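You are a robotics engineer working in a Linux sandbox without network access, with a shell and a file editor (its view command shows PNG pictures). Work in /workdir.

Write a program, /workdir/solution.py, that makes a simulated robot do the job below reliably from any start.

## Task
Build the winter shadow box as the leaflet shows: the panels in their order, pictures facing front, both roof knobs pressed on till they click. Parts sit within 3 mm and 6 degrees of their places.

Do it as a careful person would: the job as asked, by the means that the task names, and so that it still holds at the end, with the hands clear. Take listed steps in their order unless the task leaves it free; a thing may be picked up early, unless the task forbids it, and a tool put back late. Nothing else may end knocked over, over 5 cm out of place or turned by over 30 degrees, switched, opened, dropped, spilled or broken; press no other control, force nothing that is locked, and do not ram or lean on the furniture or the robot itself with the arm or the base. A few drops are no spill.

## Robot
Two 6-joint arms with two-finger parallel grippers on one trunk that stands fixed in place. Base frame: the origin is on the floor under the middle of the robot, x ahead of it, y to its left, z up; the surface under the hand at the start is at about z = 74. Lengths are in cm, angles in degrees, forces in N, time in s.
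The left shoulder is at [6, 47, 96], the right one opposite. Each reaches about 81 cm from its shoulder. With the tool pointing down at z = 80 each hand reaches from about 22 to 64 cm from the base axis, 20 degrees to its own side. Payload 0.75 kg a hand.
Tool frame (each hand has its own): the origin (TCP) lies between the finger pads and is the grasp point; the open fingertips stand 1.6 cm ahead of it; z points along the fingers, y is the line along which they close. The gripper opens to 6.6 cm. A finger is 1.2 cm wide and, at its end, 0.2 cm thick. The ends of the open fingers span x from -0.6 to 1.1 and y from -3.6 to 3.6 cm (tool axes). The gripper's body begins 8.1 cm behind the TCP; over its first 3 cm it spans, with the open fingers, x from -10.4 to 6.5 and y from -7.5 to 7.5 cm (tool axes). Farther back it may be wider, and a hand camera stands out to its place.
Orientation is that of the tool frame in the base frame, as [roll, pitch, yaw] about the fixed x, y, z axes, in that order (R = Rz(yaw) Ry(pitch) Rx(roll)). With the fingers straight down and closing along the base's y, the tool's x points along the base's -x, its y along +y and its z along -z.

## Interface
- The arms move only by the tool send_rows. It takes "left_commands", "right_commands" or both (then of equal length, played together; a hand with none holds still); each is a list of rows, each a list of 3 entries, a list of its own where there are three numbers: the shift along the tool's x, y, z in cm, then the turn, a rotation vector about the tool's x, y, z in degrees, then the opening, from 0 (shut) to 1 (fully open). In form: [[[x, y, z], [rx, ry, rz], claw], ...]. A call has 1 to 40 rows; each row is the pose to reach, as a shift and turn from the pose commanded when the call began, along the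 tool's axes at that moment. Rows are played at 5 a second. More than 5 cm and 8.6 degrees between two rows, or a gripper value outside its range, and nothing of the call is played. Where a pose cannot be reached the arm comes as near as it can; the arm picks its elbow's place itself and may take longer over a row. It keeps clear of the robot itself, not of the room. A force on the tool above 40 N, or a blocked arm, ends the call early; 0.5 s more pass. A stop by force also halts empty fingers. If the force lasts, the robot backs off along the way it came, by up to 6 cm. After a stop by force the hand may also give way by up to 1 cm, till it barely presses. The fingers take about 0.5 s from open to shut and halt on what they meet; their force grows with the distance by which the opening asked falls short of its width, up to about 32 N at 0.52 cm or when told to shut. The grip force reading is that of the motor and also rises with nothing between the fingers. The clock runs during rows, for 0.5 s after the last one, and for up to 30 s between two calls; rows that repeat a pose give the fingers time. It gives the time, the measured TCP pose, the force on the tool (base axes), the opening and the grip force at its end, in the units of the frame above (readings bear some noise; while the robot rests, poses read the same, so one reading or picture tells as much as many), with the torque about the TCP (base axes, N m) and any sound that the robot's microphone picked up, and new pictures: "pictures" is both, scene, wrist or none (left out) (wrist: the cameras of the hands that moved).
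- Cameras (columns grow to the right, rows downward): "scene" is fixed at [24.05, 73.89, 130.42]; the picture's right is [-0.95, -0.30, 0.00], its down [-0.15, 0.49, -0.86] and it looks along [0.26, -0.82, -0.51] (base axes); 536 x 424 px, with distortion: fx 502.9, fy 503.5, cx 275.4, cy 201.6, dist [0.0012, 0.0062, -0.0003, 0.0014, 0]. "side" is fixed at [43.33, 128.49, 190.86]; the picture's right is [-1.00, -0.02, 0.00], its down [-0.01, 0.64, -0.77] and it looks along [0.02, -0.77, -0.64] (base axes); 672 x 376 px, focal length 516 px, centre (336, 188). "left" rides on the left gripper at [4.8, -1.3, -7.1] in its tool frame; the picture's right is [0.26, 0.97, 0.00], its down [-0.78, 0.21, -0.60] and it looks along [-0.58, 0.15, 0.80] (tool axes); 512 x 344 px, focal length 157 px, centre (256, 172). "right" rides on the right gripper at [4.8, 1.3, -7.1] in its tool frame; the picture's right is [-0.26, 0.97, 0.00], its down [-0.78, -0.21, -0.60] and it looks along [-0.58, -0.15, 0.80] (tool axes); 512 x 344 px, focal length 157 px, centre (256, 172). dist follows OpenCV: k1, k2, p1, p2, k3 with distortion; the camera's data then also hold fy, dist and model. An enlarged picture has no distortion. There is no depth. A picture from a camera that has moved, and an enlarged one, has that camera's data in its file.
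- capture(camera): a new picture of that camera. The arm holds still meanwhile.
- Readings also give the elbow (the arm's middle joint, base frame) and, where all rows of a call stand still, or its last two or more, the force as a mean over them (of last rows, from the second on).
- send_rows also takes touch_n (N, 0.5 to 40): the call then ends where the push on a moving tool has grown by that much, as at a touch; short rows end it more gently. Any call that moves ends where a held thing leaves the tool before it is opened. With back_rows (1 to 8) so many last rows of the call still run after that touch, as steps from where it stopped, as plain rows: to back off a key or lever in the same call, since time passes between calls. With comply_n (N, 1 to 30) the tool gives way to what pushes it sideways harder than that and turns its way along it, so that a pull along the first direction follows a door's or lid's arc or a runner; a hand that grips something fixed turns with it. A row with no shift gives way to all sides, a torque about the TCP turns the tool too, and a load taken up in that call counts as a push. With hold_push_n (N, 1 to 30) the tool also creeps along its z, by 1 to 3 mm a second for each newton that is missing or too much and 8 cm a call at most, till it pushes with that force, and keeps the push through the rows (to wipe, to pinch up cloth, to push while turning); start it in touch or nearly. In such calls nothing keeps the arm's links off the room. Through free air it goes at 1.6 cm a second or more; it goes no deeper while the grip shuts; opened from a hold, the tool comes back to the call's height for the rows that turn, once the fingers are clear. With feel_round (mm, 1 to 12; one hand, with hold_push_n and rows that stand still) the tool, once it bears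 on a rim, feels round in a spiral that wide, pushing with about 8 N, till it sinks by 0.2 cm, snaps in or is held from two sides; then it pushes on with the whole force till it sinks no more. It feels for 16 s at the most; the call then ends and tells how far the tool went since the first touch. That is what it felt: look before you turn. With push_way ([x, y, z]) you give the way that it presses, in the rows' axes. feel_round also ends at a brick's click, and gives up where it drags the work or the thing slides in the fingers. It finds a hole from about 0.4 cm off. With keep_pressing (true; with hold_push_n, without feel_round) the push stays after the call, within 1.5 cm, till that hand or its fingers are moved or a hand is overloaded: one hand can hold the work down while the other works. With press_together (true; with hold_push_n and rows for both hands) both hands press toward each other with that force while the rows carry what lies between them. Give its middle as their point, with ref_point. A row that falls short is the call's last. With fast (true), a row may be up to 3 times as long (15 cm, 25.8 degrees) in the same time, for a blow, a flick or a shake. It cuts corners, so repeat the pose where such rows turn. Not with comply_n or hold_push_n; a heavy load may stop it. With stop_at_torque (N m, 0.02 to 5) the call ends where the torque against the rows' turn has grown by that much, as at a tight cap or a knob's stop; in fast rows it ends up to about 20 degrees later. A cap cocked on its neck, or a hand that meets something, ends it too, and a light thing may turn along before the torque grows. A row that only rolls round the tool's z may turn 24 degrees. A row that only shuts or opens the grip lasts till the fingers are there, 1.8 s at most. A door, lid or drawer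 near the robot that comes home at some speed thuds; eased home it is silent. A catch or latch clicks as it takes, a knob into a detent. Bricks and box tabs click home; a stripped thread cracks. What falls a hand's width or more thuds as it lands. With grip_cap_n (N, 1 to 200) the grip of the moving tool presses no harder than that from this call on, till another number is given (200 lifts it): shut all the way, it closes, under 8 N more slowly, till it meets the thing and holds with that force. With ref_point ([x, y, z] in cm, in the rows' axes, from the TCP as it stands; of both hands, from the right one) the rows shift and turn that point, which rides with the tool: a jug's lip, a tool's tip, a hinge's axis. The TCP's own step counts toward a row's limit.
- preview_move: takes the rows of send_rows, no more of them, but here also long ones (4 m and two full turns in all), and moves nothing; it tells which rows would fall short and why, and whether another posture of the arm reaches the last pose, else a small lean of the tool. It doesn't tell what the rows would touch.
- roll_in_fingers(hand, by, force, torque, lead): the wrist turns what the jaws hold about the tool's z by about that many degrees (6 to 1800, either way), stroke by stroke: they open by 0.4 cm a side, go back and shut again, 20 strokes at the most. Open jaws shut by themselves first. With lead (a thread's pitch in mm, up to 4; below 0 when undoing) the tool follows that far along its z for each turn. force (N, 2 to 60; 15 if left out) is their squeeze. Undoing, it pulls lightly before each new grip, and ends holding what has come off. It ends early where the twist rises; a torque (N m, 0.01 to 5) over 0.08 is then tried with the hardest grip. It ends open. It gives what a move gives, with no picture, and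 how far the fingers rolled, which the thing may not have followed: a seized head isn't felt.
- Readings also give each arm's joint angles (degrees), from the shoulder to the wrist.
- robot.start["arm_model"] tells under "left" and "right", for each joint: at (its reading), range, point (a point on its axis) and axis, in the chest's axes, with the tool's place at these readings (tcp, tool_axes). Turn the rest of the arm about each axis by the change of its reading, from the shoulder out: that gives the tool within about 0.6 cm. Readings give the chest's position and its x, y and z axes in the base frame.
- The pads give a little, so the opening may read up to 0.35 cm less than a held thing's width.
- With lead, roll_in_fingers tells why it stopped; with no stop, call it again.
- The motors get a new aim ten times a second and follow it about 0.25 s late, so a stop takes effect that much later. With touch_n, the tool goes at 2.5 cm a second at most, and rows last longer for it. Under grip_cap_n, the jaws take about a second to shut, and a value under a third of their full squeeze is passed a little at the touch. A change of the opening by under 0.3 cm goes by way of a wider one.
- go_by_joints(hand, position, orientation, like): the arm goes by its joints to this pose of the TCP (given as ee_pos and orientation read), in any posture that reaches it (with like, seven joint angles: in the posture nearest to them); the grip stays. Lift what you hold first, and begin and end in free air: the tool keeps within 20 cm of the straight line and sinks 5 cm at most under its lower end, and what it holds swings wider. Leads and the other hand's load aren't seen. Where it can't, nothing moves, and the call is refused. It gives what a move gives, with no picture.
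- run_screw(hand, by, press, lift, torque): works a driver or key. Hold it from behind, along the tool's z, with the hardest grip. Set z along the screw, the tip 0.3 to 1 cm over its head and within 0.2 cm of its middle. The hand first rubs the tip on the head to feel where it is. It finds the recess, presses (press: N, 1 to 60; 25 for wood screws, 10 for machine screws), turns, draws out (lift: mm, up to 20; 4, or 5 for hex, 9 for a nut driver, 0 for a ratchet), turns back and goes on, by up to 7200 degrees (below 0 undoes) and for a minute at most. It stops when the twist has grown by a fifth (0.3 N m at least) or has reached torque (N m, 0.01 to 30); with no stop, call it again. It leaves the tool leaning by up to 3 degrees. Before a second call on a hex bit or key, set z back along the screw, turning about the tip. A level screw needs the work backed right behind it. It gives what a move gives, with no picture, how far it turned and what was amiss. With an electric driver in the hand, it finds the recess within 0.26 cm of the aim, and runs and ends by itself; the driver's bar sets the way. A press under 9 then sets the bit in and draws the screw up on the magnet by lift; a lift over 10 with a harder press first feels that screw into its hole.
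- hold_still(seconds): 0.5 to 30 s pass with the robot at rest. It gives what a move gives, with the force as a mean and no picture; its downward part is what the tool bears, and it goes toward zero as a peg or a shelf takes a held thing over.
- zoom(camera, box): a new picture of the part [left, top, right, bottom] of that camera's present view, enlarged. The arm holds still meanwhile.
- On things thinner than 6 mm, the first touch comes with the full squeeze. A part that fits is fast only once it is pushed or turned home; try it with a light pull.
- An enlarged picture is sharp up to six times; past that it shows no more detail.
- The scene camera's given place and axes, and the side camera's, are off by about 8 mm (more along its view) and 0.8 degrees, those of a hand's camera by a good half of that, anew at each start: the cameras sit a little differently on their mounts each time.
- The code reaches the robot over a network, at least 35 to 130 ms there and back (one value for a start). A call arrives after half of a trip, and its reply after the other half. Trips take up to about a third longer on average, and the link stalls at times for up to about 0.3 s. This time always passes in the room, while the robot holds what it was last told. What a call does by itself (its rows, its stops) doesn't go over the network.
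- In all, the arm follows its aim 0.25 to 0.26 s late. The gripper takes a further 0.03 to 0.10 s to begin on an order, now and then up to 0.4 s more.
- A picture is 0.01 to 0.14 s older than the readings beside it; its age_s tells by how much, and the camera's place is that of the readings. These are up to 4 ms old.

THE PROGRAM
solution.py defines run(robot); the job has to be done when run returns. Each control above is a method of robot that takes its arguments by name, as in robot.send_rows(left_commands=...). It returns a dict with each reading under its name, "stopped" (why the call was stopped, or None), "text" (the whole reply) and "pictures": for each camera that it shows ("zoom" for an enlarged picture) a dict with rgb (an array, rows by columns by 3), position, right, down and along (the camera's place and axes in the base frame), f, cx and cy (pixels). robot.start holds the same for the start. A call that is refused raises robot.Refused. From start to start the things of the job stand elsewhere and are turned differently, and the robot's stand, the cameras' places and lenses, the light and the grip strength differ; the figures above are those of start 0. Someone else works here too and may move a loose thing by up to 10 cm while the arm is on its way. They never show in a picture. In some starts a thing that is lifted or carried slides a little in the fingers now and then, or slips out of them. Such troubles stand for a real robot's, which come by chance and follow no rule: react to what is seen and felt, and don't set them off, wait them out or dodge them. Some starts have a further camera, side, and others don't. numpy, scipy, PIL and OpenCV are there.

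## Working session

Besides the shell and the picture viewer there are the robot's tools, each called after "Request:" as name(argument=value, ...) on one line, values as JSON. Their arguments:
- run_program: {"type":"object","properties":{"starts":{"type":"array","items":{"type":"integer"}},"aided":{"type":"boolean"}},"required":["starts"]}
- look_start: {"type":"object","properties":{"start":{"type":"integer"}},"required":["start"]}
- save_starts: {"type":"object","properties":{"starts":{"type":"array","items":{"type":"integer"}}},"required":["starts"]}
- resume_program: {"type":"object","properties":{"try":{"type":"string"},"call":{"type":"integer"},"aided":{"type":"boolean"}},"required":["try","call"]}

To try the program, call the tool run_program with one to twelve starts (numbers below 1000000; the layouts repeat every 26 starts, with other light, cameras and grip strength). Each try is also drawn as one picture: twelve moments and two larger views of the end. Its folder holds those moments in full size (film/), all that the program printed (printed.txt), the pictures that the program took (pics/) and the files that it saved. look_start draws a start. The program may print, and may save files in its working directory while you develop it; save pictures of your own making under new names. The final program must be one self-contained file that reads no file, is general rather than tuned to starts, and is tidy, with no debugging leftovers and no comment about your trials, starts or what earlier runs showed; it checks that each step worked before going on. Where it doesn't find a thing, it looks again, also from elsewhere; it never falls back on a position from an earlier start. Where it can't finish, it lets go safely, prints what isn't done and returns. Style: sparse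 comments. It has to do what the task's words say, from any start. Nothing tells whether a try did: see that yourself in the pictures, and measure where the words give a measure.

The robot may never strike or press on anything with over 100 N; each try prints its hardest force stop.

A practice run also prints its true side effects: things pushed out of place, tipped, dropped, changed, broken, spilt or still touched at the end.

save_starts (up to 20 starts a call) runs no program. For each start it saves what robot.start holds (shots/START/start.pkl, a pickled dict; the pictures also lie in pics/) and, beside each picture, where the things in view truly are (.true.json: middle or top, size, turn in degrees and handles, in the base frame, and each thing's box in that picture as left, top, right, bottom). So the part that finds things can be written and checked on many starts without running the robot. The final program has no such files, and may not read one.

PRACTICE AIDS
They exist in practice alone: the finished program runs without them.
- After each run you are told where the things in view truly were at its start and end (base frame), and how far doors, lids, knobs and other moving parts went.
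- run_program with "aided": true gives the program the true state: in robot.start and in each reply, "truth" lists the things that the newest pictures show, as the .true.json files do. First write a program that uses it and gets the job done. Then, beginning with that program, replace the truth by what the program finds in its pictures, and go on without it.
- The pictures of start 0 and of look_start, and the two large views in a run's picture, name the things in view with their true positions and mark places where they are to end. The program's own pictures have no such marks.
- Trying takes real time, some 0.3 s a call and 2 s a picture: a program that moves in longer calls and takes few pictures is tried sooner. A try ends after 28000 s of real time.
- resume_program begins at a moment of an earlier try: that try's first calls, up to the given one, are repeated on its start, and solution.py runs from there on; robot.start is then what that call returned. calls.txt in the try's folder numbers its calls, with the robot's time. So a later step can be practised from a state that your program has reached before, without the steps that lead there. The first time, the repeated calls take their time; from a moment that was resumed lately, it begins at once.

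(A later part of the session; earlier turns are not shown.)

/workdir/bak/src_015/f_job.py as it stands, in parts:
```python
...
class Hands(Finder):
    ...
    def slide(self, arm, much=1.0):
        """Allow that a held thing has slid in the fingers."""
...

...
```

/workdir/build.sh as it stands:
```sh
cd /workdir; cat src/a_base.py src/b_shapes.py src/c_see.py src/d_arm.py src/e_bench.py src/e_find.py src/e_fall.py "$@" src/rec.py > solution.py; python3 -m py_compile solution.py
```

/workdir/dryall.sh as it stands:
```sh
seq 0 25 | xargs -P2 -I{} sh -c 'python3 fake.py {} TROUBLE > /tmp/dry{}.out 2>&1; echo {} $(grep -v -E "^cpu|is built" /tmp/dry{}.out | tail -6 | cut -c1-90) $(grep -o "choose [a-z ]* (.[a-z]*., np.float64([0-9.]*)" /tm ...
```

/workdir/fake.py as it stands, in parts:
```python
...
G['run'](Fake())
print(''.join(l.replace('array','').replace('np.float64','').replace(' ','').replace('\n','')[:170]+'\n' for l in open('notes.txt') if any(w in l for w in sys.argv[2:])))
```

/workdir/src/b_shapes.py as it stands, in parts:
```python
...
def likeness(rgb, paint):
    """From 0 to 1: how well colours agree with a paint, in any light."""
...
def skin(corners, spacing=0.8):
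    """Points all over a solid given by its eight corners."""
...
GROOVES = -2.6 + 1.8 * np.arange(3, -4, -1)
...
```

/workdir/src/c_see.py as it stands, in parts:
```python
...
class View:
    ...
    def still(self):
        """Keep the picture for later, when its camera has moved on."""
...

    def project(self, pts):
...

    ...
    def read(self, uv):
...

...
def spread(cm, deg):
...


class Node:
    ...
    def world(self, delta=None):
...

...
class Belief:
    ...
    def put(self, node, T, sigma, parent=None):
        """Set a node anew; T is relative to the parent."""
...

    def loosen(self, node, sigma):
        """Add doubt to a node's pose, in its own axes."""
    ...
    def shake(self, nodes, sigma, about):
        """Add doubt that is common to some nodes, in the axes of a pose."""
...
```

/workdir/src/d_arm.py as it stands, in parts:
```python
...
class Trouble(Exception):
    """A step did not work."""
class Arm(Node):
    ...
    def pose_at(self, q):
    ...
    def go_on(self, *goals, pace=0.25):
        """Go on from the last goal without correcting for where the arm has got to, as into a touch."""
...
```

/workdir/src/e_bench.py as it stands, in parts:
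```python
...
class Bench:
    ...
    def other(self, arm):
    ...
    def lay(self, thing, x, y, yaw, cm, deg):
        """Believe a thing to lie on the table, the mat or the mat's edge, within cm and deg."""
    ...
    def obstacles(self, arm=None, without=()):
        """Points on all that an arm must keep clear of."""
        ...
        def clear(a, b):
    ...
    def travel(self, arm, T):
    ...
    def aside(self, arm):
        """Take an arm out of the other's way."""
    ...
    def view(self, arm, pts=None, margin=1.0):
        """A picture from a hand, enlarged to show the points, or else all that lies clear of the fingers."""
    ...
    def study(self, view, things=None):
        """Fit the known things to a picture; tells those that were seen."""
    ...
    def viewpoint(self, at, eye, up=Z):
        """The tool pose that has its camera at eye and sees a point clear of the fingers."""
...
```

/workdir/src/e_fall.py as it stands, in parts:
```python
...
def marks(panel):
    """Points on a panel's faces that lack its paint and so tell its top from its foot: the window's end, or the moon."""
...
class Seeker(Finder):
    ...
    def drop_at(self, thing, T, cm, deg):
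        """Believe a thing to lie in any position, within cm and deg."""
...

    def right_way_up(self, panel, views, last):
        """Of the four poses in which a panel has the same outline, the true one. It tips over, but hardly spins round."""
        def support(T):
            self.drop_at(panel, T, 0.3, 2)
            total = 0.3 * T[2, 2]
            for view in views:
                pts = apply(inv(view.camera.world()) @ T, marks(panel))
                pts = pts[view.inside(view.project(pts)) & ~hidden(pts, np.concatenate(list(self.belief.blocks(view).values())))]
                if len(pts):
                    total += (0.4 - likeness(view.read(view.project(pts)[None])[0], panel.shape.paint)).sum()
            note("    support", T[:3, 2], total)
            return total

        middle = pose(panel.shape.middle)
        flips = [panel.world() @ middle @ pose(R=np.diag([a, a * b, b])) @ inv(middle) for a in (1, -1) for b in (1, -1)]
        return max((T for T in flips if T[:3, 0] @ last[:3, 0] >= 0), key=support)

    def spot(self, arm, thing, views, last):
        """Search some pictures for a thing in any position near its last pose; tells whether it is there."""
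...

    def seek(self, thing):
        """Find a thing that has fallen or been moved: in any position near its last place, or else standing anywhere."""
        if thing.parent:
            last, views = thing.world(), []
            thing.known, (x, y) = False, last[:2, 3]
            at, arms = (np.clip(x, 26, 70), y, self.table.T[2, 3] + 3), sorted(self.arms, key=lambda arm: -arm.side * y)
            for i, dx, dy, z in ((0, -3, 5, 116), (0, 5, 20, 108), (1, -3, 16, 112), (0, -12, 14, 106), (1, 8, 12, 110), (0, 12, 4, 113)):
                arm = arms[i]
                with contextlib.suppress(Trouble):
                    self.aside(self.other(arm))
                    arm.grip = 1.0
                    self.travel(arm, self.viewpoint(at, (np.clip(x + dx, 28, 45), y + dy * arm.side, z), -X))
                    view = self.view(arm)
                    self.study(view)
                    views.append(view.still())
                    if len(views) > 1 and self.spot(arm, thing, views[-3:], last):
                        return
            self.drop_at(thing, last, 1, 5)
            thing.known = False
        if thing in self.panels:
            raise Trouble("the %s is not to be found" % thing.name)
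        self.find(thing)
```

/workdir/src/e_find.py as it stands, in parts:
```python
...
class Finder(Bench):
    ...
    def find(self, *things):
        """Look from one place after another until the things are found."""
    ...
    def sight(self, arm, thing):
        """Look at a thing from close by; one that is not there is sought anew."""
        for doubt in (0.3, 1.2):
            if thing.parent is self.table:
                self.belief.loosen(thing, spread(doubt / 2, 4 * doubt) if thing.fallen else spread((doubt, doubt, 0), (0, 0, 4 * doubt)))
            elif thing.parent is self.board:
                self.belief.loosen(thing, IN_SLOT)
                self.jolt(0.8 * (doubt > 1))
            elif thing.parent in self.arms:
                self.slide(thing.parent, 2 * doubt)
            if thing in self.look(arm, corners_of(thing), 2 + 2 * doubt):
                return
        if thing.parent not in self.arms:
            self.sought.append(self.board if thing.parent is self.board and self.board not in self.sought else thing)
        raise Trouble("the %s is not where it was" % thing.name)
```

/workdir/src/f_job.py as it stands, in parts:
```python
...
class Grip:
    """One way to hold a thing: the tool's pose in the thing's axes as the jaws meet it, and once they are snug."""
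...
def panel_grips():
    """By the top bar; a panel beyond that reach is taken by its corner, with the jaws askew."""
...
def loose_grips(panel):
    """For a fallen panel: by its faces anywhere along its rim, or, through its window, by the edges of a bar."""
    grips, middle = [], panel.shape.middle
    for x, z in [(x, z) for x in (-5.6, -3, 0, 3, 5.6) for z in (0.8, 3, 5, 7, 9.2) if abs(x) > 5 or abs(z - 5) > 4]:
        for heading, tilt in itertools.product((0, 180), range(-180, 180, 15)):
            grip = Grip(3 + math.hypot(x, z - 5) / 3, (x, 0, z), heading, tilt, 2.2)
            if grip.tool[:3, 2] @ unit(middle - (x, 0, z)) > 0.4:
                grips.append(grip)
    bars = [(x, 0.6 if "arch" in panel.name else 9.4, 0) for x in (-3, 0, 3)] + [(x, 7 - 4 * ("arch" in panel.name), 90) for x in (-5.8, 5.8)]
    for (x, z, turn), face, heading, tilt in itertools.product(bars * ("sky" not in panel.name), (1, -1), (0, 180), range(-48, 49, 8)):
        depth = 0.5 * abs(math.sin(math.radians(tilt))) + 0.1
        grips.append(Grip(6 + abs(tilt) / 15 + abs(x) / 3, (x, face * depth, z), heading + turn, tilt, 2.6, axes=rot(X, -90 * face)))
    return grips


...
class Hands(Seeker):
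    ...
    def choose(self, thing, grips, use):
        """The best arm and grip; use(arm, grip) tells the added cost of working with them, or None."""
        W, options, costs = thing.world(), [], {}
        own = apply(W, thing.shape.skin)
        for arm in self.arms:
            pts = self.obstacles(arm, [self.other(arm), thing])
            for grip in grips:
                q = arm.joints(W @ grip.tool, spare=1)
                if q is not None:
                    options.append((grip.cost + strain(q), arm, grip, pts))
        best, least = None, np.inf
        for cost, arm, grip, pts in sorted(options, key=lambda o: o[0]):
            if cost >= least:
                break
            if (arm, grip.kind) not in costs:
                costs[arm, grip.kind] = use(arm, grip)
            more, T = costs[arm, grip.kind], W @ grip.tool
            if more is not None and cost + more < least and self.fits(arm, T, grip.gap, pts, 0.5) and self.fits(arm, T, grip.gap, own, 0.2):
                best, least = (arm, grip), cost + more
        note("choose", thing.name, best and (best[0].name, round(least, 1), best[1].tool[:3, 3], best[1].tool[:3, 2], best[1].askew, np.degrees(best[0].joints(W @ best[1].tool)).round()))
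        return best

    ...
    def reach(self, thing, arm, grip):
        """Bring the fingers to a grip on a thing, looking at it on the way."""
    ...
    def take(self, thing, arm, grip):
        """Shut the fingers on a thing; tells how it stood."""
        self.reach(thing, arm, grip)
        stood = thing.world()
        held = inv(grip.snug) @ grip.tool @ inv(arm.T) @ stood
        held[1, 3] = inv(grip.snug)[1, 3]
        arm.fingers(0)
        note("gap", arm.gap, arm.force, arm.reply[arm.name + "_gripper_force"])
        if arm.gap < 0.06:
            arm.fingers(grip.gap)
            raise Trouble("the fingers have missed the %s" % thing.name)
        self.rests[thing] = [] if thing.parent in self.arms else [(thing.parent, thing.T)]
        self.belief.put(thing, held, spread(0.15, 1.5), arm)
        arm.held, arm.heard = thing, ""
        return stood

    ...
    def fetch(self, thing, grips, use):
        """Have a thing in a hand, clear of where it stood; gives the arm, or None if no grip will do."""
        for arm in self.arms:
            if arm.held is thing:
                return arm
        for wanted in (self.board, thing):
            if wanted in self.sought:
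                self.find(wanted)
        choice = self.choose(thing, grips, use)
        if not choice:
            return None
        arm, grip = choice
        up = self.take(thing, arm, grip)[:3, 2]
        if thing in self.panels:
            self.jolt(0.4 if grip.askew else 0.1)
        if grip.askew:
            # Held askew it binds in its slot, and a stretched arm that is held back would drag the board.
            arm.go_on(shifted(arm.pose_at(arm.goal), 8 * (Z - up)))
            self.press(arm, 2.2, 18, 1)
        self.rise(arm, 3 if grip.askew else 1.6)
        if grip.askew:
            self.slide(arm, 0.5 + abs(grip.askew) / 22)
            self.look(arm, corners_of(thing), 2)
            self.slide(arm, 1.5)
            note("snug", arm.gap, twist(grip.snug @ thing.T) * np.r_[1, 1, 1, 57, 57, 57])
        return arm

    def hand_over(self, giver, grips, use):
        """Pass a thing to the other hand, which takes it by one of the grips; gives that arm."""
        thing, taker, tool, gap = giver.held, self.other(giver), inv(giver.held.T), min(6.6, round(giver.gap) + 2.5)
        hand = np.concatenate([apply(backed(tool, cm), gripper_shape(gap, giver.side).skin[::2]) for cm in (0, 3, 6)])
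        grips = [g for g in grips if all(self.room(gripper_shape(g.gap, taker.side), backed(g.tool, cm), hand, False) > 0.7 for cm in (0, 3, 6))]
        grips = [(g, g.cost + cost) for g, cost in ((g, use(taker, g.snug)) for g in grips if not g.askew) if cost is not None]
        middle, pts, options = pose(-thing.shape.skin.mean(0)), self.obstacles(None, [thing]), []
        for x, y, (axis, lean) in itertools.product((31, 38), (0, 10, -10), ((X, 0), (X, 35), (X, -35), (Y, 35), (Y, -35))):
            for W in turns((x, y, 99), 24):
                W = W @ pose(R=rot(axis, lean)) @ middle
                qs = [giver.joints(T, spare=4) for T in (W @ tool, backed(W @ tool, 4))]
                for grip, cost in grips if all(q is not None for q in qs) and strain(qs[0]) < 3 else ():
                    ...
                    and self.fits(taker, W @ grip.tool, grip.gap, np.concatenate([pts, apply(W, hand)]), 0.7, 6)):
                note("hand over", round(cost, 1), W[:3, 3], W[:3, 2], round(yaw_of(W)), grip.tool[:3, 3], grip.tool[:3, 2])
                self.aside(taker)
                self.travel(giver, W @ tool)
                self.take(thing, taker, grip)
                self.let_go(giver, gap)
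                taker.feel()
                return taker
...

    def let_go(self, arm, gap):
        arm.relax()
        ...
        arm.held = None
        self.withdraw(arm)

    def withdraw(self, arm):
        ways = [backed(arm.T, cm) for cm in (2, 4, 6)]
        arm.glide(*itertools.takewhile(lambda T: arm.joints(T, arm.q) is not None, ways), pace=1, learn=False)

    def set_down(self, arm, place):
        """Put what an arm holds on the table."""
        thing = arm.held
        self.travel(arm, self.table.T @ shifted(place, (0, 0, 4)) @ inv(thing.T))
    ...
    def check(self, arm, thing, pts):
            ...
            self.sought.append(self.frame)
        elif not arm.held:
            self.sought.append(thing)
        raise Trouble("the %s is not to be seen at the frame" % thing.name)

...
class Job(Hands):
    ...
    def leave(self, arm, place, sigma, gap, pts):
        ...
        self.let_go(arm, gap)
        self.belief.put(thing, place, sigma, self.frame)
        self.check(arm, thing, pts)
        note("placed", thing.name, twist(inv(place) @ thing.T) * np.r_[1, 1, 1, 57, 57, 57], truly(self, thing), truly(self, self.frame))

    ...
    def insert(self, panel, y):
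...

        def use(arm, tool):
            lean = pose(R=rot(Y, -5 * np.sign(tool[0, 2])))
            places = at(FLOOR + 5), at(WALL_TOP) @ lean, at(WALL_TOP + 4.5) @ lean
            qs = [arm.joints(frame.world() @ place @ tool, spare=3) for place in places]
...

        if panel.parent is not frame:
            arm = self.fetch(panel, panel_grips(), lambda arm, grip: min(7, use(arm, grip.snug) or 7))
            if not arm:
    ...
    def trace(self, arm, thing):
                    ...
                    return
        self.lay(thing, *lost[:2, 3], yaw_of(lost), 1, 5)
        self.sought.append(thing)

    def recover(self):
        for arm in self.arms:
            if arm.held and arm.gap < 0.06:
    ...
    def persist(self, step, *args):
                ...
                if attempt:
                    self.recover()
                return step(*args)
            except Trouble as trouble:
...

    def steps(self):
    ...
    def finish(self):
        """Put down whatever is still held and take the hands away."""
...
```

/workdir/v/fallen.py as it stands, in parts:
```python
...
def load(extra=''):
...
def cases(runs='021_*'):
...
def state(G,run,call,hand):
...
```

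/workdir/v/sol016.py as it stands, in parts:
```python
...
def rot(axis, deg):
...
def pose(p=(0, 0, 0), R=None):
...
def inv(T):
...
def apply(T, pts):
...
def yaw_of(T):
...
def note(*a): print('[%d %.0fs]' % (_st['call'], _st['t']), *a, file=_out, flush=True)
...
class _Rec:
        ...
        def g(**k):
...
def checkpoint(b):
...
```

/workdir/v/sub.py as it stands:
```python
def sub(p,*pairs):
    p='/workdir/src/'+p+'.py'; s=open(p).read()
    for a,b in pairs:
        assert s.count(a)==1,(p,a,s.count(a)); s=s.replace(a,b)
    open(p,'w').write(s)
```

View /tmp/p.png

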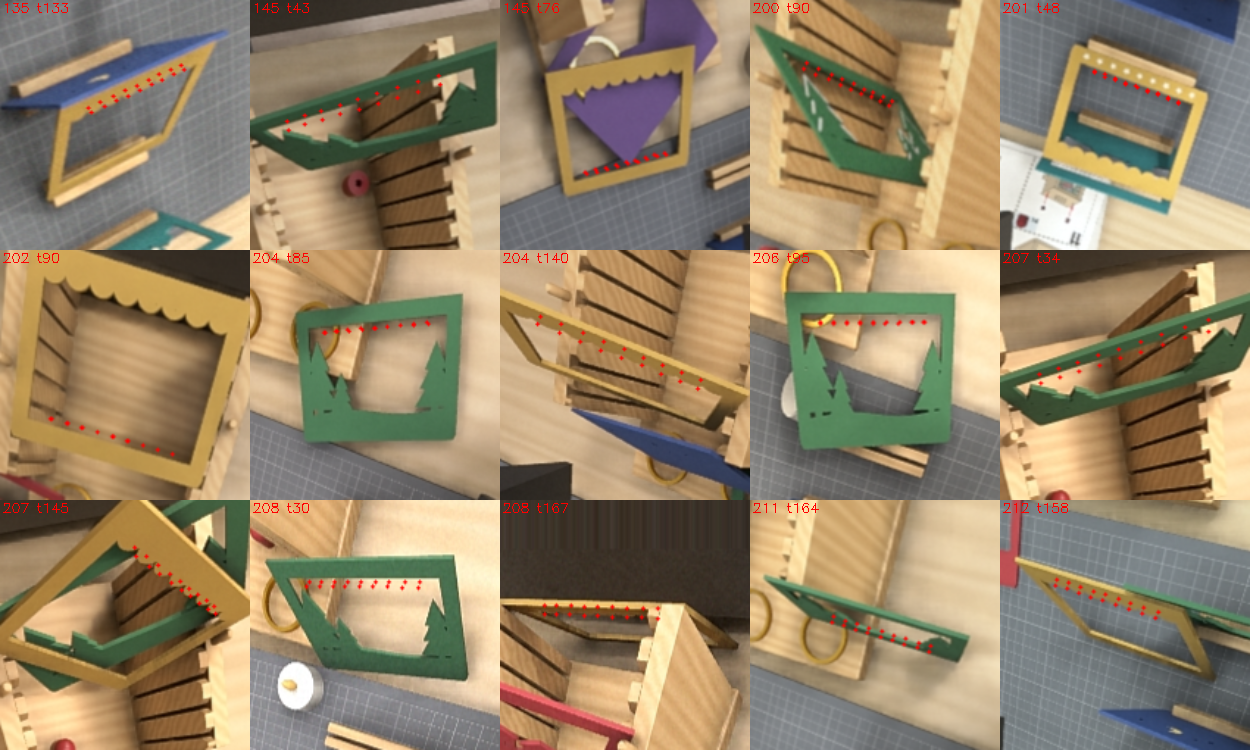

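```bash
cd /workdir && python3 - <<'E'
exec(open('v/sub.py').read())
sub('e_fall',
('''            total = 0.3 * T[2, 2]
''','''            total = 3 * T[2, 2]
'''),
('''total += (0.4 - likeness(view.read(view.project(pts)[None])[0], panel.shape.paint)).sum()''','''total += (0.4 - likeness(view.read(view.project(pts)[None])[0], panel.shape.paint)).sum() / len(marks(panel))'''))
E
export OMP_NUM_THREADS=1 OPENBLAS_NUM_THREADS=1; python3 v/fb.py panel 0 > /tmp/o0 2>&1 & python3 v/fb.py panel 1 > /tmp/o1 2>&1; wait; paste /tmp/o0 /tmp/o1 | cut -c1-70
cat > v/fd.py <<'E'
import sys,time; sys.path.insert(0,'/workdir/v')
from fallen import *
G=load(); res={}; np.set_printoptions(precision=1,suppress=True)
for i in (0,1): res.update(pickle.load(open('/tmp/res_panel%d.pkl'%i,'rb')))
for e in cases():
    T=res.get((e['run'],e['idx']))
    if T is None: continue
    job,arm,v=state(G,e['run'],*e['calls'][-1]); th=job.things[e['idx']]; job.drop_at(th,T,.3,2); t0=time.time()
    grips=G.panel_grips()+G.loose_grips(th)
    c=job.choose(th,grips,lambda a,g:0)
    print(e['run'][-3:],e['name'][:4],'t%.0f'%np.degrees(np.arccos(T[2,2])),G.apply(T,th.shape.middle),'%.0fs'%(time.time()-t0), c and (c[0].name,round(c[1].cost,1),c[1].gap,G.apply(c[1].tool,G.TIPS),(T@c[1].tool)[:3,2]))
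E
python3 v/fd.py | sed 's/array//g; s/np.float64//g'
```

```text
135 snow 9s	135 arch 5s e0.9 t47/47
135 cott 7s e0.9 t96/95	145 fir  9s e0.5 t43/43
145 moun 9s e0.4 t75/76	145 arch 6s e0.6 t76/76
200 fir  11s e0.4 t90/90	200 sky  6s e0.3 t86/85
200 snow 11s e0.3 t97/97	201 cott 10s e0.4 t8/9
201 arch 6s e0.6 t48/47	201 snow 10s
202 cott 9s e0.4 t42/42	202 arch 10s e0.5 t90/90
202 moun 6s e0.5 t90/90	204 fir  9s e0.3 t85/85
204 sky  10s e0.3 t20/20	204 arch 8s e0.3 t40/39
206 moun 7s	206 snow 11s e0.6 t90/90
206 fir  8s e0.6 t95/95	207 towe 8s e0.2 t90/91
207 fir  8s e0.1 t34/34	207 arch 11s e0.1 t35/35
208 fir  10s e0.3 t30/31	208 cott 10s e0.3 t39/39
208 arch 12s e0.1 t13/13	210 cott 11s e0.2 t24/24
210 moun 6s e0.3 t79/79	210 towe 9s
211 fir  11s e0.2 t16/16	211 snow 11s
211 sky  8s e0.4 t90/90	212 cott 6s e0.6 t90/90
212 arch 7s e0.4 t22/22	212 towe 9s e0.7 t69/70
135 arch t47 [55.1  2.6 79.5] 0s ('left', 8.5, 3.4, ([-5.4, -0.4,  8.1]), ([-0.1, -0.8, -0.6]))
135 cott t96 [ 37.9 -17.3  74.5] 0s None
145 fir  t43 [25.8  0.2 87.4] 0s ('right', 0.0, 3, ([-1.5,  0. ,  9.1]), ([ 0.1,  0.1, -1. ]))
145 moun t75 [37.7 -2.2 76.9] 0s ('right', 9.1, 3.4, ([ 5.4, -0.4,  8.1]), ([-0.2,  0.8, -0.5]))
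145 arch t76 [42.  -3.1 76. ] 0s None
200 fir  t90 [27.9 -1.9 81.9] 0s ('right', 2.9, 3.4, ([ 5.3, -0.1,  8.1]), ([ 0.4,  0.3, -0.9]))
200 sky  t86 [42.3  5.1 76.1] 0s None
200 snow t97 [40.3  0.5 76.6] 0s None
201 cott t8 [34.6 -5.8 81.1] 0s ('left', 0.2, 3, ([-1.5,  0. ,  9.1]), ([ 0.1, -0.5, -0.9]))
201 arch t48 [62.7 14.9 79.4] 0s None
202 cott t42 [36.8 -9.2 78.1] 0s ('right', 0.8, 3, ([1.5, 0. , 9.1]), ([ 0.7,  0.3, -0.7]))
202 arch t90 [26.3  0.7 86.3] 0s None
202 moun t90 [45.6 -5.1 74.8] 0s None
204 fir  t85 [38.6 10.3 75.5] 0s None
204 sky  t20 [35.4  1.1 81.4] 0s ('left', 0.5, 3, ([-1.5,  0. ,  9.1]), ([ 0.3, -0.3, -0.9]))
204 arch t40 [31.1  0.3 87.6] 0s ('left', 0.0, 3, ([1.5, 0. , 9.1]), ([ 0.3, -0. , -1. ]))
206 snow t90 [ 55.3 -10.7  74.9] 0s None
206 fir  t95 [40.8  9.6 76.6] 0s ('right', 13.0, 3.4, ([ 5.5, -0.4,  8.1]), ([ 0.3,  0.5, -0.8]))
207 towe t90 [40.7  0.3 76.4] 0s None
207 fir  t34 [26.  -0.1 87.9] 0s ('left', 0.0, 3, ([-1.5,  0. ,  9.1]), ([ 0.1, -0. , -1. ]))
207 arch t35 [26.   0.2 87.8] 0s ('left', 0.0, 3, ([1.5, 0. , 9.1]), ([ 0.3,  0. , -1. ]))
208 fir  t30 [36.9 13.7 78.4] 0s ('left', 4.4, 2.2, ([0. , 0. , 9.2]), ([ 0.5,  0.1, -0.9]))
208 cott t39 [27.8 -0.3 87.4] 0s ('left', 0.0, 3, ([1.5, 0. , 9.1]), ([ 0.2, -0. , -1. ]))
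208 arch t13 [19.2  0.3 78.9] 0s ('right', 0.5, 3, ([1.5, 0. , 9.1]), ([-0.2,  0.4, -0.9]))
210 cott t24 [ 34.9 -11.3  80.6] 0s ('right', 0.0, 3, ([-1.5,  0. ,  9.1]), ([ 0.2, -0.3, -0.9]))
210 moun t79 [41.3 -5.6 75.7] 0s ('right', 11.4, 3.4, ([ 5.5, -0.4,  8.1]), ([ 0.2,  0.7, -0.7]))
211 fir  t16 [33.8 10.9 80.3] 0s ('left', 0.5, 3, ([0. , 0. , 9.1]), ([ 0.1,  0.4, -0.9]))
211 sky  t90 [55.4 14.3 76.4] 0s None
212 cott t90 [ 42.9 -15.3  74.7] 0s None
212 arch t22 [47.5  6.3 79.3] 0s ('right', 0.2, 3, ([1.5, 0. , 9.1]), ([ 0.3,  0.5, -0.8]))
212 towe t69 [68.6 13.1 76.1] 0s ('left', 4.0, 3.4, ([-5.3, -0.2,  8.1]), ([ 0.5, -0.7, -0.5]))
```

```bash
cd /workdir && python3 - <<'E'
exec(open('v/sub.py').read())
sub('f_job',
('''        depth = 0.5 * abs(math.sin(math.radians(tilt))) + 0.1
''','''        depth = 0.5 * abs(math.sin(math.radians(tilt))) + 0.35
'''),
('''            grip = Grip(3 + math.hypot(x, z - 5) / 3, (x, 0, z), heading, tilt, 2.2)''','''            grip = Grip(abs(x) / 3 + (9.2 - z) / 2, (x, 0, z), heading, tilt, 2.2)'''),
('''        own = apply(W, thing.shape.skin)
        for arm in self.arms:''','''        own = apply(W, thing.shape.skin[:0 if thing.fallen and thing in self.panels else None])
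        for arm in self.arms:'''),
('''        self.reach(thing, arm, grip)
        stood = thing.world()
''','''        self.reach(thing, arm, grip)
        if thing in self.panels and thing.parent is self.table:
            arm.go_on(arm.pose_at(arm.goal) @ pose(0.7 * Z))
        stood = thing.world()
'''),
('''self.belief.put(thing, held, spread(0.15, 1.5), arm)''','''self.belief.put(thing, held, spread(0.3, 4) if thing.fallen else spread(0.15, 1.5), arm)'''),
('''                self.find(wanted)
''','''                self.seek(wanted)
'''),
('''        middle, pts, options = pose(-thing.shape.skin.mean(0)), self.obstacles(None, [thing]), []
        for x, y, (axis, lean) in itertools.product((31, 38), (0, 10, -10), ((X, 0), (X, 35), (X, -35), (Y, 35), (Y, -35))):
''','''        middle, pts, options = pose(-thing.shape.middle), self.obstacles(None, [thing]), []
        leans = [(X, 0)] + list(itertools.product((X, Y), (35, -35, 70, -70, 100, -100)[:6 if thing.fallen else 2]))
        for x, y, (axis, lean) in itertools.product((31, 38), (0, 10, -10), leans):
'''))
E
cat > v/fd.py <<'E'
import sys,time; sys.path.insert(0,'/workdir/v')
from fallen import *
G=load(); res={}; np.set_printoptions(precision=1,suppress=True)
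for i in (0,1): res.update(pickle.load(open('/tmp/res_panel%d.pkl'%i,'rb')))
class Done(Exception): pass
log=[]
G.note=lambda *a: log.append(a)
for e in list(cases())[int(sys.argv[1])::2]:
    T=res.get((e['run'],e['idx']))
    if T is None: continue
    job,arm,v=state(G,e['run'],*e['calls'][-1]); th=job.things[e['idx']]; job.drop_at(th,T,.3,2); t0=time.time(); log.clear()
    job.sought=[n for n in job.sought if n is not th]
    def take(t,a,g):
        if t.parent in job.arms: raise Done('passed')
        a.gap=1.1 if g.gap>2.4 else .13; job.belief.put(t,G.inv(g.snug),0,a); a.held=t; job.rests[t]=[]; return np.eye(4)
    def enter(*a): raise Done('direct')
    job.take=take; job.enter=enter; job.rise=job.aside=job.travel=job.look=job.watch=lambda *a,**k:None
    try: job.insert(th,G.GROOVES[job.panels.index(th)])
    except (Done,G.Trouble) as d: r=d
    c=[l for l in log if l[0]=='choose'][0][2]; h=[l for l in log if l[0]=='hand over']
    print(e['run'][-3:],e['name'][:4],'t%.0f'%np.degrees(np.arccos(T[2,2])),G.apply(T,th.shape.middle),'%.0fs'%(time.time()-t0), c and c[:4],r,h and h[0][1:4])
E
export OMP_NUM_THREADS=1 OPENBLAS_NUM_THREADS=1
python3 - <<'E'
exec(open('/workdir/v/sub.py').read())
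sub('f_job',
('''        if panel.parent is not frame:
            arm = self.fetch(panel, panel_grips(), lambda''','''        if panel.fallen or panel.parent is not frame:
            arm = self.fetch(panel, loose_grips(panel) if panel.fallen else panel_grips(), lambda'''))
E
python3 v/fd.py 0 > /tmp/o0 2>&1 & python3 v/fd.py 1 > /tmp/o1 2>&1; wait; cat /tmp/o0 /tmp/o1 | sed 's/array//g; s/np.float64//g; s/[()]//g; s/,//g; s/  */ /g'
```

```text
135 cott t96 [ 37.9 -17.3 74.5] 1s 'right' 13.0 [-0.4 2. 9.4] [ 0. -1. -0.] passed 1.9 [31.7 -2.8 94.9] [-0.1 0.6 0.8]
145 fir t43 [25.8 0.2 87.4] 0s 'left' 0.5 [-0.8 0. 10.6] [ 0.7 -0. -0.7] direct []
145 arch t76 [42. -3.1 76. ] 1s 'right' 14.6 [1. 1.8 0.6] [-0.4 -0.9 -0. ] passed 1.3 [ 40.5 -11.4 94.9] [-0.5 0.3 0.8]
200 fir t90 [27.9 -1.9 81.9] 0s 'right' 6.8 [ 7.2 -0. 9.6] [-0.9 0. -0.5] direct []
200 snow t97 [40.3 0.5 76.6] 0s 'right' 11.4 [ 3.8 -1.9 9.4] [-0.3 1. 0. ] direct []
201 cott t8 [34.6 -5.8 81.1] 0s 'left' 1.1 [-3.8 0. 10.6] [ 0.3 -0. -1. ] direct []
202 cott t42 [36.8 -9.2 78.1] 0s 'right' 1.8 [ 3. -0. 10.9] [-0.3 0. -1. ] direct []
202 moun t90 [45.6 -5.1 74.8] 0s 'right' 11.6 [4.2 1.7 9.4] [-0.5 -0.8 -0. ] direct []
204 sky t20 [35.4 1.1 81.4] 0s 'left' 0.1 [-0.8 0. 10.6] [ 0.3 -0. -1. ] direct []
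206 fir t95 [40.8 9.6 76.6] 0s 'right' 13.9 [4.5 1.5 9.4] [-0.7 -0.7 -0. ] direct []
207 fir t34 [26. -0.1 87.9] 0s 'left' 0.3 [-1.2 0. 10.4] [ 0.5 -0. -0.9] direct []
208 cott t39 [27.8 -0.3 87.4] 0s 'right' 0.5 [ 1.2 -0. 10.4] [-0.5 0. -0.9] direct []
210 moun t79 [41.3 -5.6 75.7] 0s 'left' 11.1 [-0.7 2.2 9.4] [ 0.6 -0.8 0. ] direct []
212 arch t22 [47.5 6.3 79.3] 0s 'left' 0.1 [-0. 0. 10.9] [ 0.3 -0. -1. ] direct []
135 arch t47 [55.1 2.6 79.5] 1s 'left' 21.4 [-7.2 0. 5.4] [ 0.9 -0. -0.5] passed 0.5 [31. 0. 94.] [0. 0. 1.]
145 moun t75 [37.7 -2.2 76.9] 0s 'right' 11.7 [4.2 1.7 9.4] [-0.5 -0.8 -0. ] direct []
200 sky t86 [42.3 5.1 76.1] 0s None the sky panel cannot be reached []
201 arch t48 [62.7 14.9 79.4] 1s 'left' 16.5 [-5.8 -2.2 3.3] [-0. 0.9 -0.4] passed 0.5 [31. 0. 94.] [0. 0. 1.]
202 arch t90 [26.3 0.7 86.3] 2s 'left' 13.0 [-0.4 2. 0.6] [ 0. -1. -0.] passed 1.3 [33. 2. 94.9] [-0.4 -0.4 0.8]
204 fir t85 [38.6 10.3 75.5] 0s 'left' 12.3 [-3.8 1.9 9.4] [ 0.3 -1. -0. ] direct []
204 arch t40 [31.1 0.3 87.6] 0s 'right' 0.8 [ 1.2 -0. 10.4] [-0.5 0. -0.9] direct []
206 snow t90 [ 55.3 -10.7 74.9] 0s 'right' 12.1 [-2.7 2.2 9.4] [-0.4 -0.9 -0. ] direct []
207 towe t90 [40.7 0.3 76.4] 1s 'left' 13.3 [-0.8 -1.9 9.4] [ 0.3 1. -0. ] direct []
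207 arch t35 [26. 0.2 87.8] 0s 'right' 0.1 [ 0.4 -0. 10.8] [-0.5 0. -0.9] direct []
208 fir t30 [36.9 13.7 78.4] 0s 'left' 0.9 [-0. 0. 10.9] [ 0.3 -0. -1. ] direct []
208 arch t13 [19.2 0.3 78.9] 0s 'left' 0.1 [-0.8 0. 10.6] [ 0.3 -0. -1. ] direct []
210 cott t24 [ 34.9 -11.3 80.6] 0s 'left' 1.1 [-1.4 0. 10. ] [ 0.7 -0. -0.7] direct []
211 fir t16 [33.8 10.9 80.3] 0s 'left' 0.4 [-0.4 0. 10.8] [ 0. 0. -1.] direct []
211 sky t90 [55.4 14.3 76.4] 0s None the sky panel cannot be reached []
212 cott t90 [ 42.9 -15.3 74.7] 0s 'right' 11.0 [1.2 1.7 9.4] [-0.5 -0.8 -0. ] direct []
212 towe t69 [68.6 13.1 76.1] 0s 'left' 21.6 [-5.8 2.1 7.9] [ 0. -0.7 -0.7] direct []
```

```bash
cd /workdir && python3 v/fc.py cott moun towe snow
```

```text
(no output)
```

View /tmp/p.png

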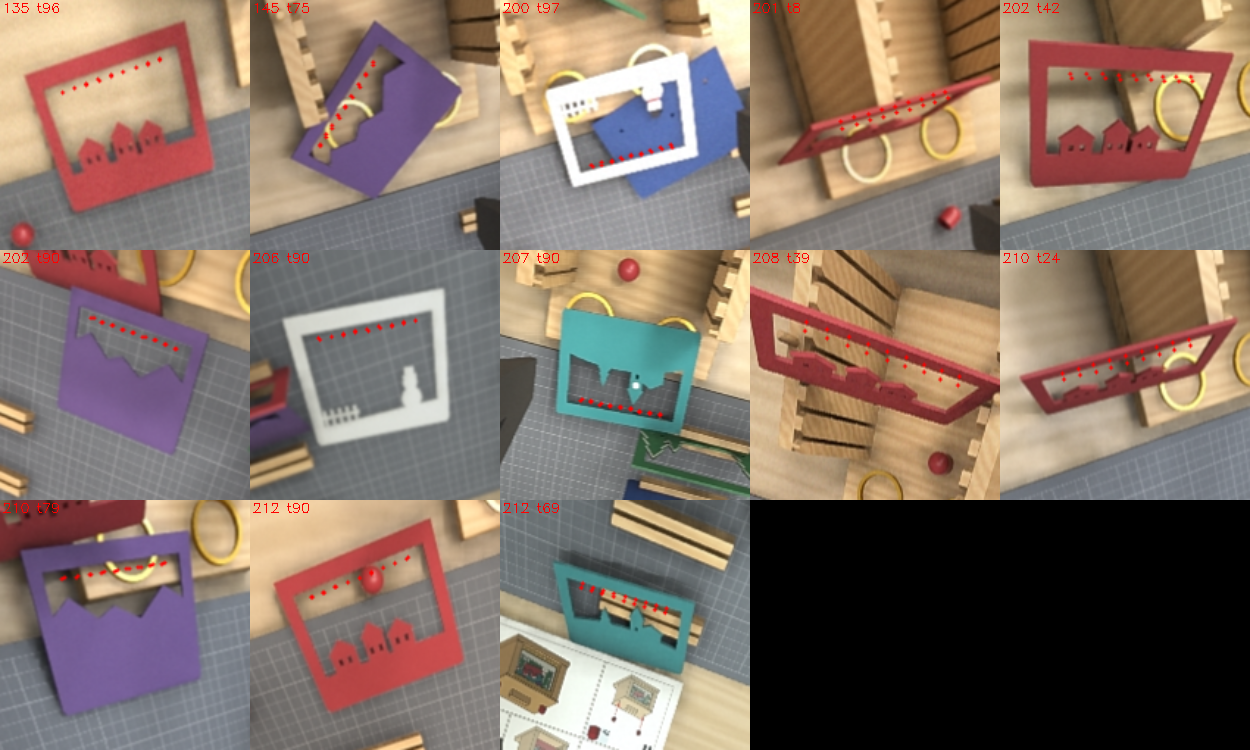

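```bash
cd /workdir && python3 - <<'E'
import sys; sys.path.insert(0,'/workdir/v')
from fallen import *
for w in ('light','knob','roof'):
    out=[]
    for e in cases():
        if w in e['name']:
            T=sorted(e['T'],key=lambda t:np.linalg.norm(np.subtract(t[0],e['lost'])[:2]))
            out.append('%d(%.0f,%.0f|%.0f)'%(T[0][2],np.linalg.norm(np.subtract(T[0][0],e['lost'])[:2]),T[0][0][2],e['lost'][2]) if T else '?')
    print(w,' '.join(out))
E
```

```text
light 91(5,76|89) 0(5,76|88) 0(4,76|86) 30(5,77|84) 0(4,76|90) 0(8,76|84) 91(6,76|86) 0(6,76|94) 0(7,76|91) 0(5,76|83) 0(2,76|79) 133(6,76|85) 133(2,76|92) 36(1,78|85) 0(3,76|87) 0(8,76|91) 10(6,76|85) 0(3,76|98) 0(19,76|97) 12(2,76|82) 0(4,76|99) 39(4,77|90)
knob 0(2,76|86) 0(3,76|83) 180(3,77|90) 0(4,76|82) 0(4,76|90) 0(1,76|84) 90(12,76|91) 0(1,75|89) 0(2,76|82) 90(14,76|89) 0(1,76|86) 0(1,76|86) 0(3,76|84) 0(4,77|98) 0(2,75|98) 0(6,77|95) 0(3,76|84) 0(2,77|96) 0(2,76|88) 0(4,76|90) 0(2,75|92) 0(3,76|89) 0(3,76|92)
roof 8(8,77|91) 14(6,88|91) 0(3,76|102) 0(2,76|92) 6(4,77|91) 4(7,76|89) 8(7,77|91) 0(6,76|88) 0(5,76|89) 39(10,82|92) 7(8,77|94) 6(11,76|91)
```

```bash
cd /workdir && diff bak/src_020/e_find.py src/e_find.py; diff bak/src_020/c_see.py src/c_see.py | head -70
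```

```text
35,36c35
<                 S = chosen(S, S["kind"] != LINE)
<                 S = chosen(S, np.unique(np.linspace(0, len(S["uv"]) - 1, 60 * (level + 1) if len(S["uv"]) else 0).astype(int)))
---
>                 S = thinned(chosen(S, S["kind"] != LINE), 60 * (level + 1))
165c164
<                 self.belief.loosen(thing, spread((doubt, doubt, 0), (0, 0, 4 * doubt)))
---
>                 self.belief.loosen(thing, spread(doubt / 2, 4 * doubt) if thing.fallen else spread((doubt, doubt, 0), (0, 0, 4 * doubt)))
173,176c172,173
<         if thing.parent is self.board:
<             self.sought += [self.board] * (self.board not in self.sought)
<         elif thing not in self.panels:
<             self.sought.append(thing)
---
>         if thing.parent not in self.arms:
>             self.sought.append(self.board if thing.parent is self.board and self.board not in self.sought else thing)
57a58,62
> def thinned(samples, most):
>     count = len(samples["uv"])
>     return chosen(samples, np.unique(np.linspace(0, count - 1, min(most, count)).round().astype(int)))
> 
> 
72a78,83
>     def still(self):
>         """Keep the picture for later, when its camera has moved on."""
>         T, self.camera = self.camera.world(), Node(self.camera.name, np.zeros(0, int))
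>         self.camera.T, self.camera.basis = T, np.zeros((6, 0))
>         return self
> 
156c167
<         self.basis, self.buried, self.need = np.eye(6), 0.0, 0.4
---
>         self.basis, self.buried, self.fallen, self.need = np.eye(6), 0.0, False, 0.4
212c223,225
<     def commit(self, delta):
---
>     def accept(self, fit):
>         root = fit["root"]
>         self.P = self.P - root @ (np.eye(root.shape[1]) - np.linalg.inv(fit["H"])) @ root.T
214c227
<             n.commit(delta)
---
>             n.commit(root @ fit["z"])
225c238
<             blocks[n] = planes[planes[..., 3].max(1, initial=0) > (1.2 if n is view.camera.parent else 0)]
---
>             blocks[n] = planes[planes[..., 3].max(1, initial=0) > 1.2]
257c270
<         S = chosen(S, np.unique(np.linspace(0, len(S["uv"]) - 1, 350).astype(int)))
---
>         S = thinned(S, 350)
331,333c344
<             root = best["root"]
<             self.P = self.P - root @ (np.eye(root.shape[1]) - np.linalg.inv(best["H"])) @ root.T
<             self.commit(root @ best["z"])
---
>             self.accept(best)
```

```bash
cd /workdir && python3 - <<'E'
exec(open('v/sub.py').read())
sub('e_find',
('''            if thing.parent is self.table:
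                self.belief.loosen(thing, spread(doubt / 2, 4 * doubt) if thing.fallen else spread((doubt, doubt, 0), (0, 0, 4 * doubt)))
''','''            if thing.fallen:
                self.belief.shake([thing], spread(0.7 * doubt, 7 * doubt), thing.world() @ pose(thing.shape.middle))
            elif thing.parent is self.table:
                self.belief.loosen(thing, spread((doubt, doubt, 0), (0, 0, 4 * doubt)))
'''),
('''        if thing.parent not in self.arms:
            self.sought.append(self.board if thing.parent is self.board and self.board not in self.sought else thing)
''','''        if thing.parent is self.board:
            self.sought += [self.board] * (self.board not in self.sought)
        elif thing.parent is self.table or thing not in self.panels:
            self.sought.append(thing)
'''))
s=open('src/e_fall.py').read()
s=s[:s.index('    def seek(self, thing):')]+'''    def seek(self, thing):
        """Find a fallen thing: in any position near its last place, or else standing anywhere."""
        last, views = thing.world(), []
        thing.known, (x, y) = False, last[:2, 3]
        at, arms = (np.clip(x, 26, 70), y, self.table.T[2, 3] + 3), sorted(self.arms, key=lambda arm: -arm.side * y)
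        for i, dx, dy, z in ((0, -3, 5, 116), (0, 5, 20, 108), (1, -3, 16, 112), (0, -12, 14, 106), (1, 8, 12, 110), (0, 12, 4, 113)):
            arm = arms[i]
            with contextlib.suppress(Trouble):
                self.aside(self.other(arm))
                arm.grip = 1.0
                self.travel(arm, self.viewpoint(at, (np.clip(x + dx, 28, 45), y + dy * arm.side, z), -X))
                view = self.view(arm)
                self.study(view)
                views.append(view.still())
                if len(views) > 1 and self.spot(arm, thing, views[-3:], last):
                    return
        self.drop_at(thing, last, 1, 5)
        if thing in self.panels:
            raise Trouble("the %s is not to be found" % thing.name)
        self.find(thing)
'''
open('src/e_fall.py','w').write(s)
sub('f_job',
('''                self.seek(wanted)
''','''                self.find(wanted)
'''),
('''        if grip.askew:
            self.slide(arm, 0.5''','''        if grip.askew or thing.fallen:
            self.slide(arm, 0.5'''),
('''        if panel.fallen or panel.parent is not frame:
''','''        if panel.parent is not frame:
'''),
('''            lean = pose(R=rot(Y, -5 * np.sign(tool[0, 2])))
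''','''            if abs(tool[1, 1]) < 0.7 or tool[2, 0] < 0.1:
                return None
            lean = pose(R=rot(Y, -5 * np.sign(tool[0, 2])))
'''),
('''        self.belief.put(thing, place, sigma, self.frame)
''','''        self.belief.put(thing, place, sigma, self.frame)
        thing.fallen = False
'''),
('''        elif not arm.held:
            self.sought.append(thing)
''','''        elif not arm.held:
            self.fall(thing, thing.world())
'''),
('''        self.lay(thing, *lost[:2, 3], yaw_of(lost), 1, 5)
        self.sought.append(thing)

    def recover(self):
''','''        self.fall(thing, lost)

    def free_hands(self):
'''),
('''                self.withdraw(arm)
        if self.frame in self.sought:
            self.find(self.frame)
''','''                self.withdraw(arm)

    def recover(self):
        self.free_hands()
        if self.frame in self.sought:
            self.find(self.frame)
        for thing in [n for n in self.sought if n.fallen]:
            self.seek(thing)
'''),
('''            self.recover()
        for arm in self.arms:''','''            self.free_hands()
        for arm in self.arms:'''),
('''                self.travel(giver, W @ tool)
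''','''                self.travel(giver, W @ tool)
                if thing.fallen:
                    self.sight(giver, thing)
'''))
sub('e_fall',
('''    def right_way_up(''','''    def fall(self, thing, T):
        """Take a thing to have fallen from a pose."""
        self.drop_at(thing, T, 1, 5)
        self.sought.append(thing)

    def right_way_up('''))
E
cat > src/x_exp4.py <<'E'

# dev only: the whole job, with some things let go on their way; goes on after a failed step
def run(robot):
    job = Job(robot)
    _drop['armed'] = {t for t in job.things[2:] if _rng.random() < (0.45 if t in job.panels else 0.6)}
    started = False
    for step in job.steps():
        checkpoint(job); note('STEP', step[0])
        try: job.persist(*step[1:])
        except Trouble as t:
            print('FAILED', step[0], t); note('FAILED', step[0], t); job.finish()
            for n in job.things:
                if n.fallen and n in job.sought: n.fallen = False; n.known = False; n.parent = None
            if not step[0].endswith('panel') and not step[0].startswith(('tea', 'knob')): break
    job.finish()
E
sh build.sh src/f_job.py && sh dryall.sh
```

```text
0 7.1;1 7.1;2 7.1;3 7.3;4 7.1;5 15.8;6 7.9;7 7.1;8 7.1;9 7.1;10 7.6;11 8.0;12 11.4;13 7.1;14 9.3;15 13.8;16 13.2;17 7.0;18 7.1;19 7.1;20 7.1;21 7.1;22 7.1;23 11.2;24 7.8;25 8.3;
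```

```bash
cd /workdir && sh build.sh src/f_job.py src/x_drop.py src/x_exp4.py && cat st.sh nn.sh
```

```text
# per-run summary: sh st.sh 015
for d in runs/$1_*; do r=$(basename $d); echo "$r $(W=400 sh nn.sh $r | awk '/ sunk /{s++} / enter /{e++} / feet /{f++} / placed /{printf "%s:%s ", substr($3,1,2), (s?s:e/2); s=0;e=0;f=0} /TROUBLE|STOP|heard (thud|pop)|REFUSED/{printf "[%s] ", substr($0,2,48)}')"; done
# compact notes: sh nn.sh run [from call] [to call]
awk -v a=${2:-0} -v b=${3:-99999} '{c=substr($1,2)+0; if(c>=a&&c<=b) print}' runs/$1/notes.txt | sed -E "s/np.float64//g; s/ panel//g; s/ camera//; s/'//g; s/array//g; s/stopped in //; s/\(the readings.*//; s/ [0-9]+s\]/]/; s/[][(),]/ /g; s/: 0\./ ./g; s/([ -])0\.([0-9])/\1.\2/g; s/([0-9]\.[0-9][0-9])[0-9]+/\1/g; s/  */ /g" | cut -c1-${W:-200}
```

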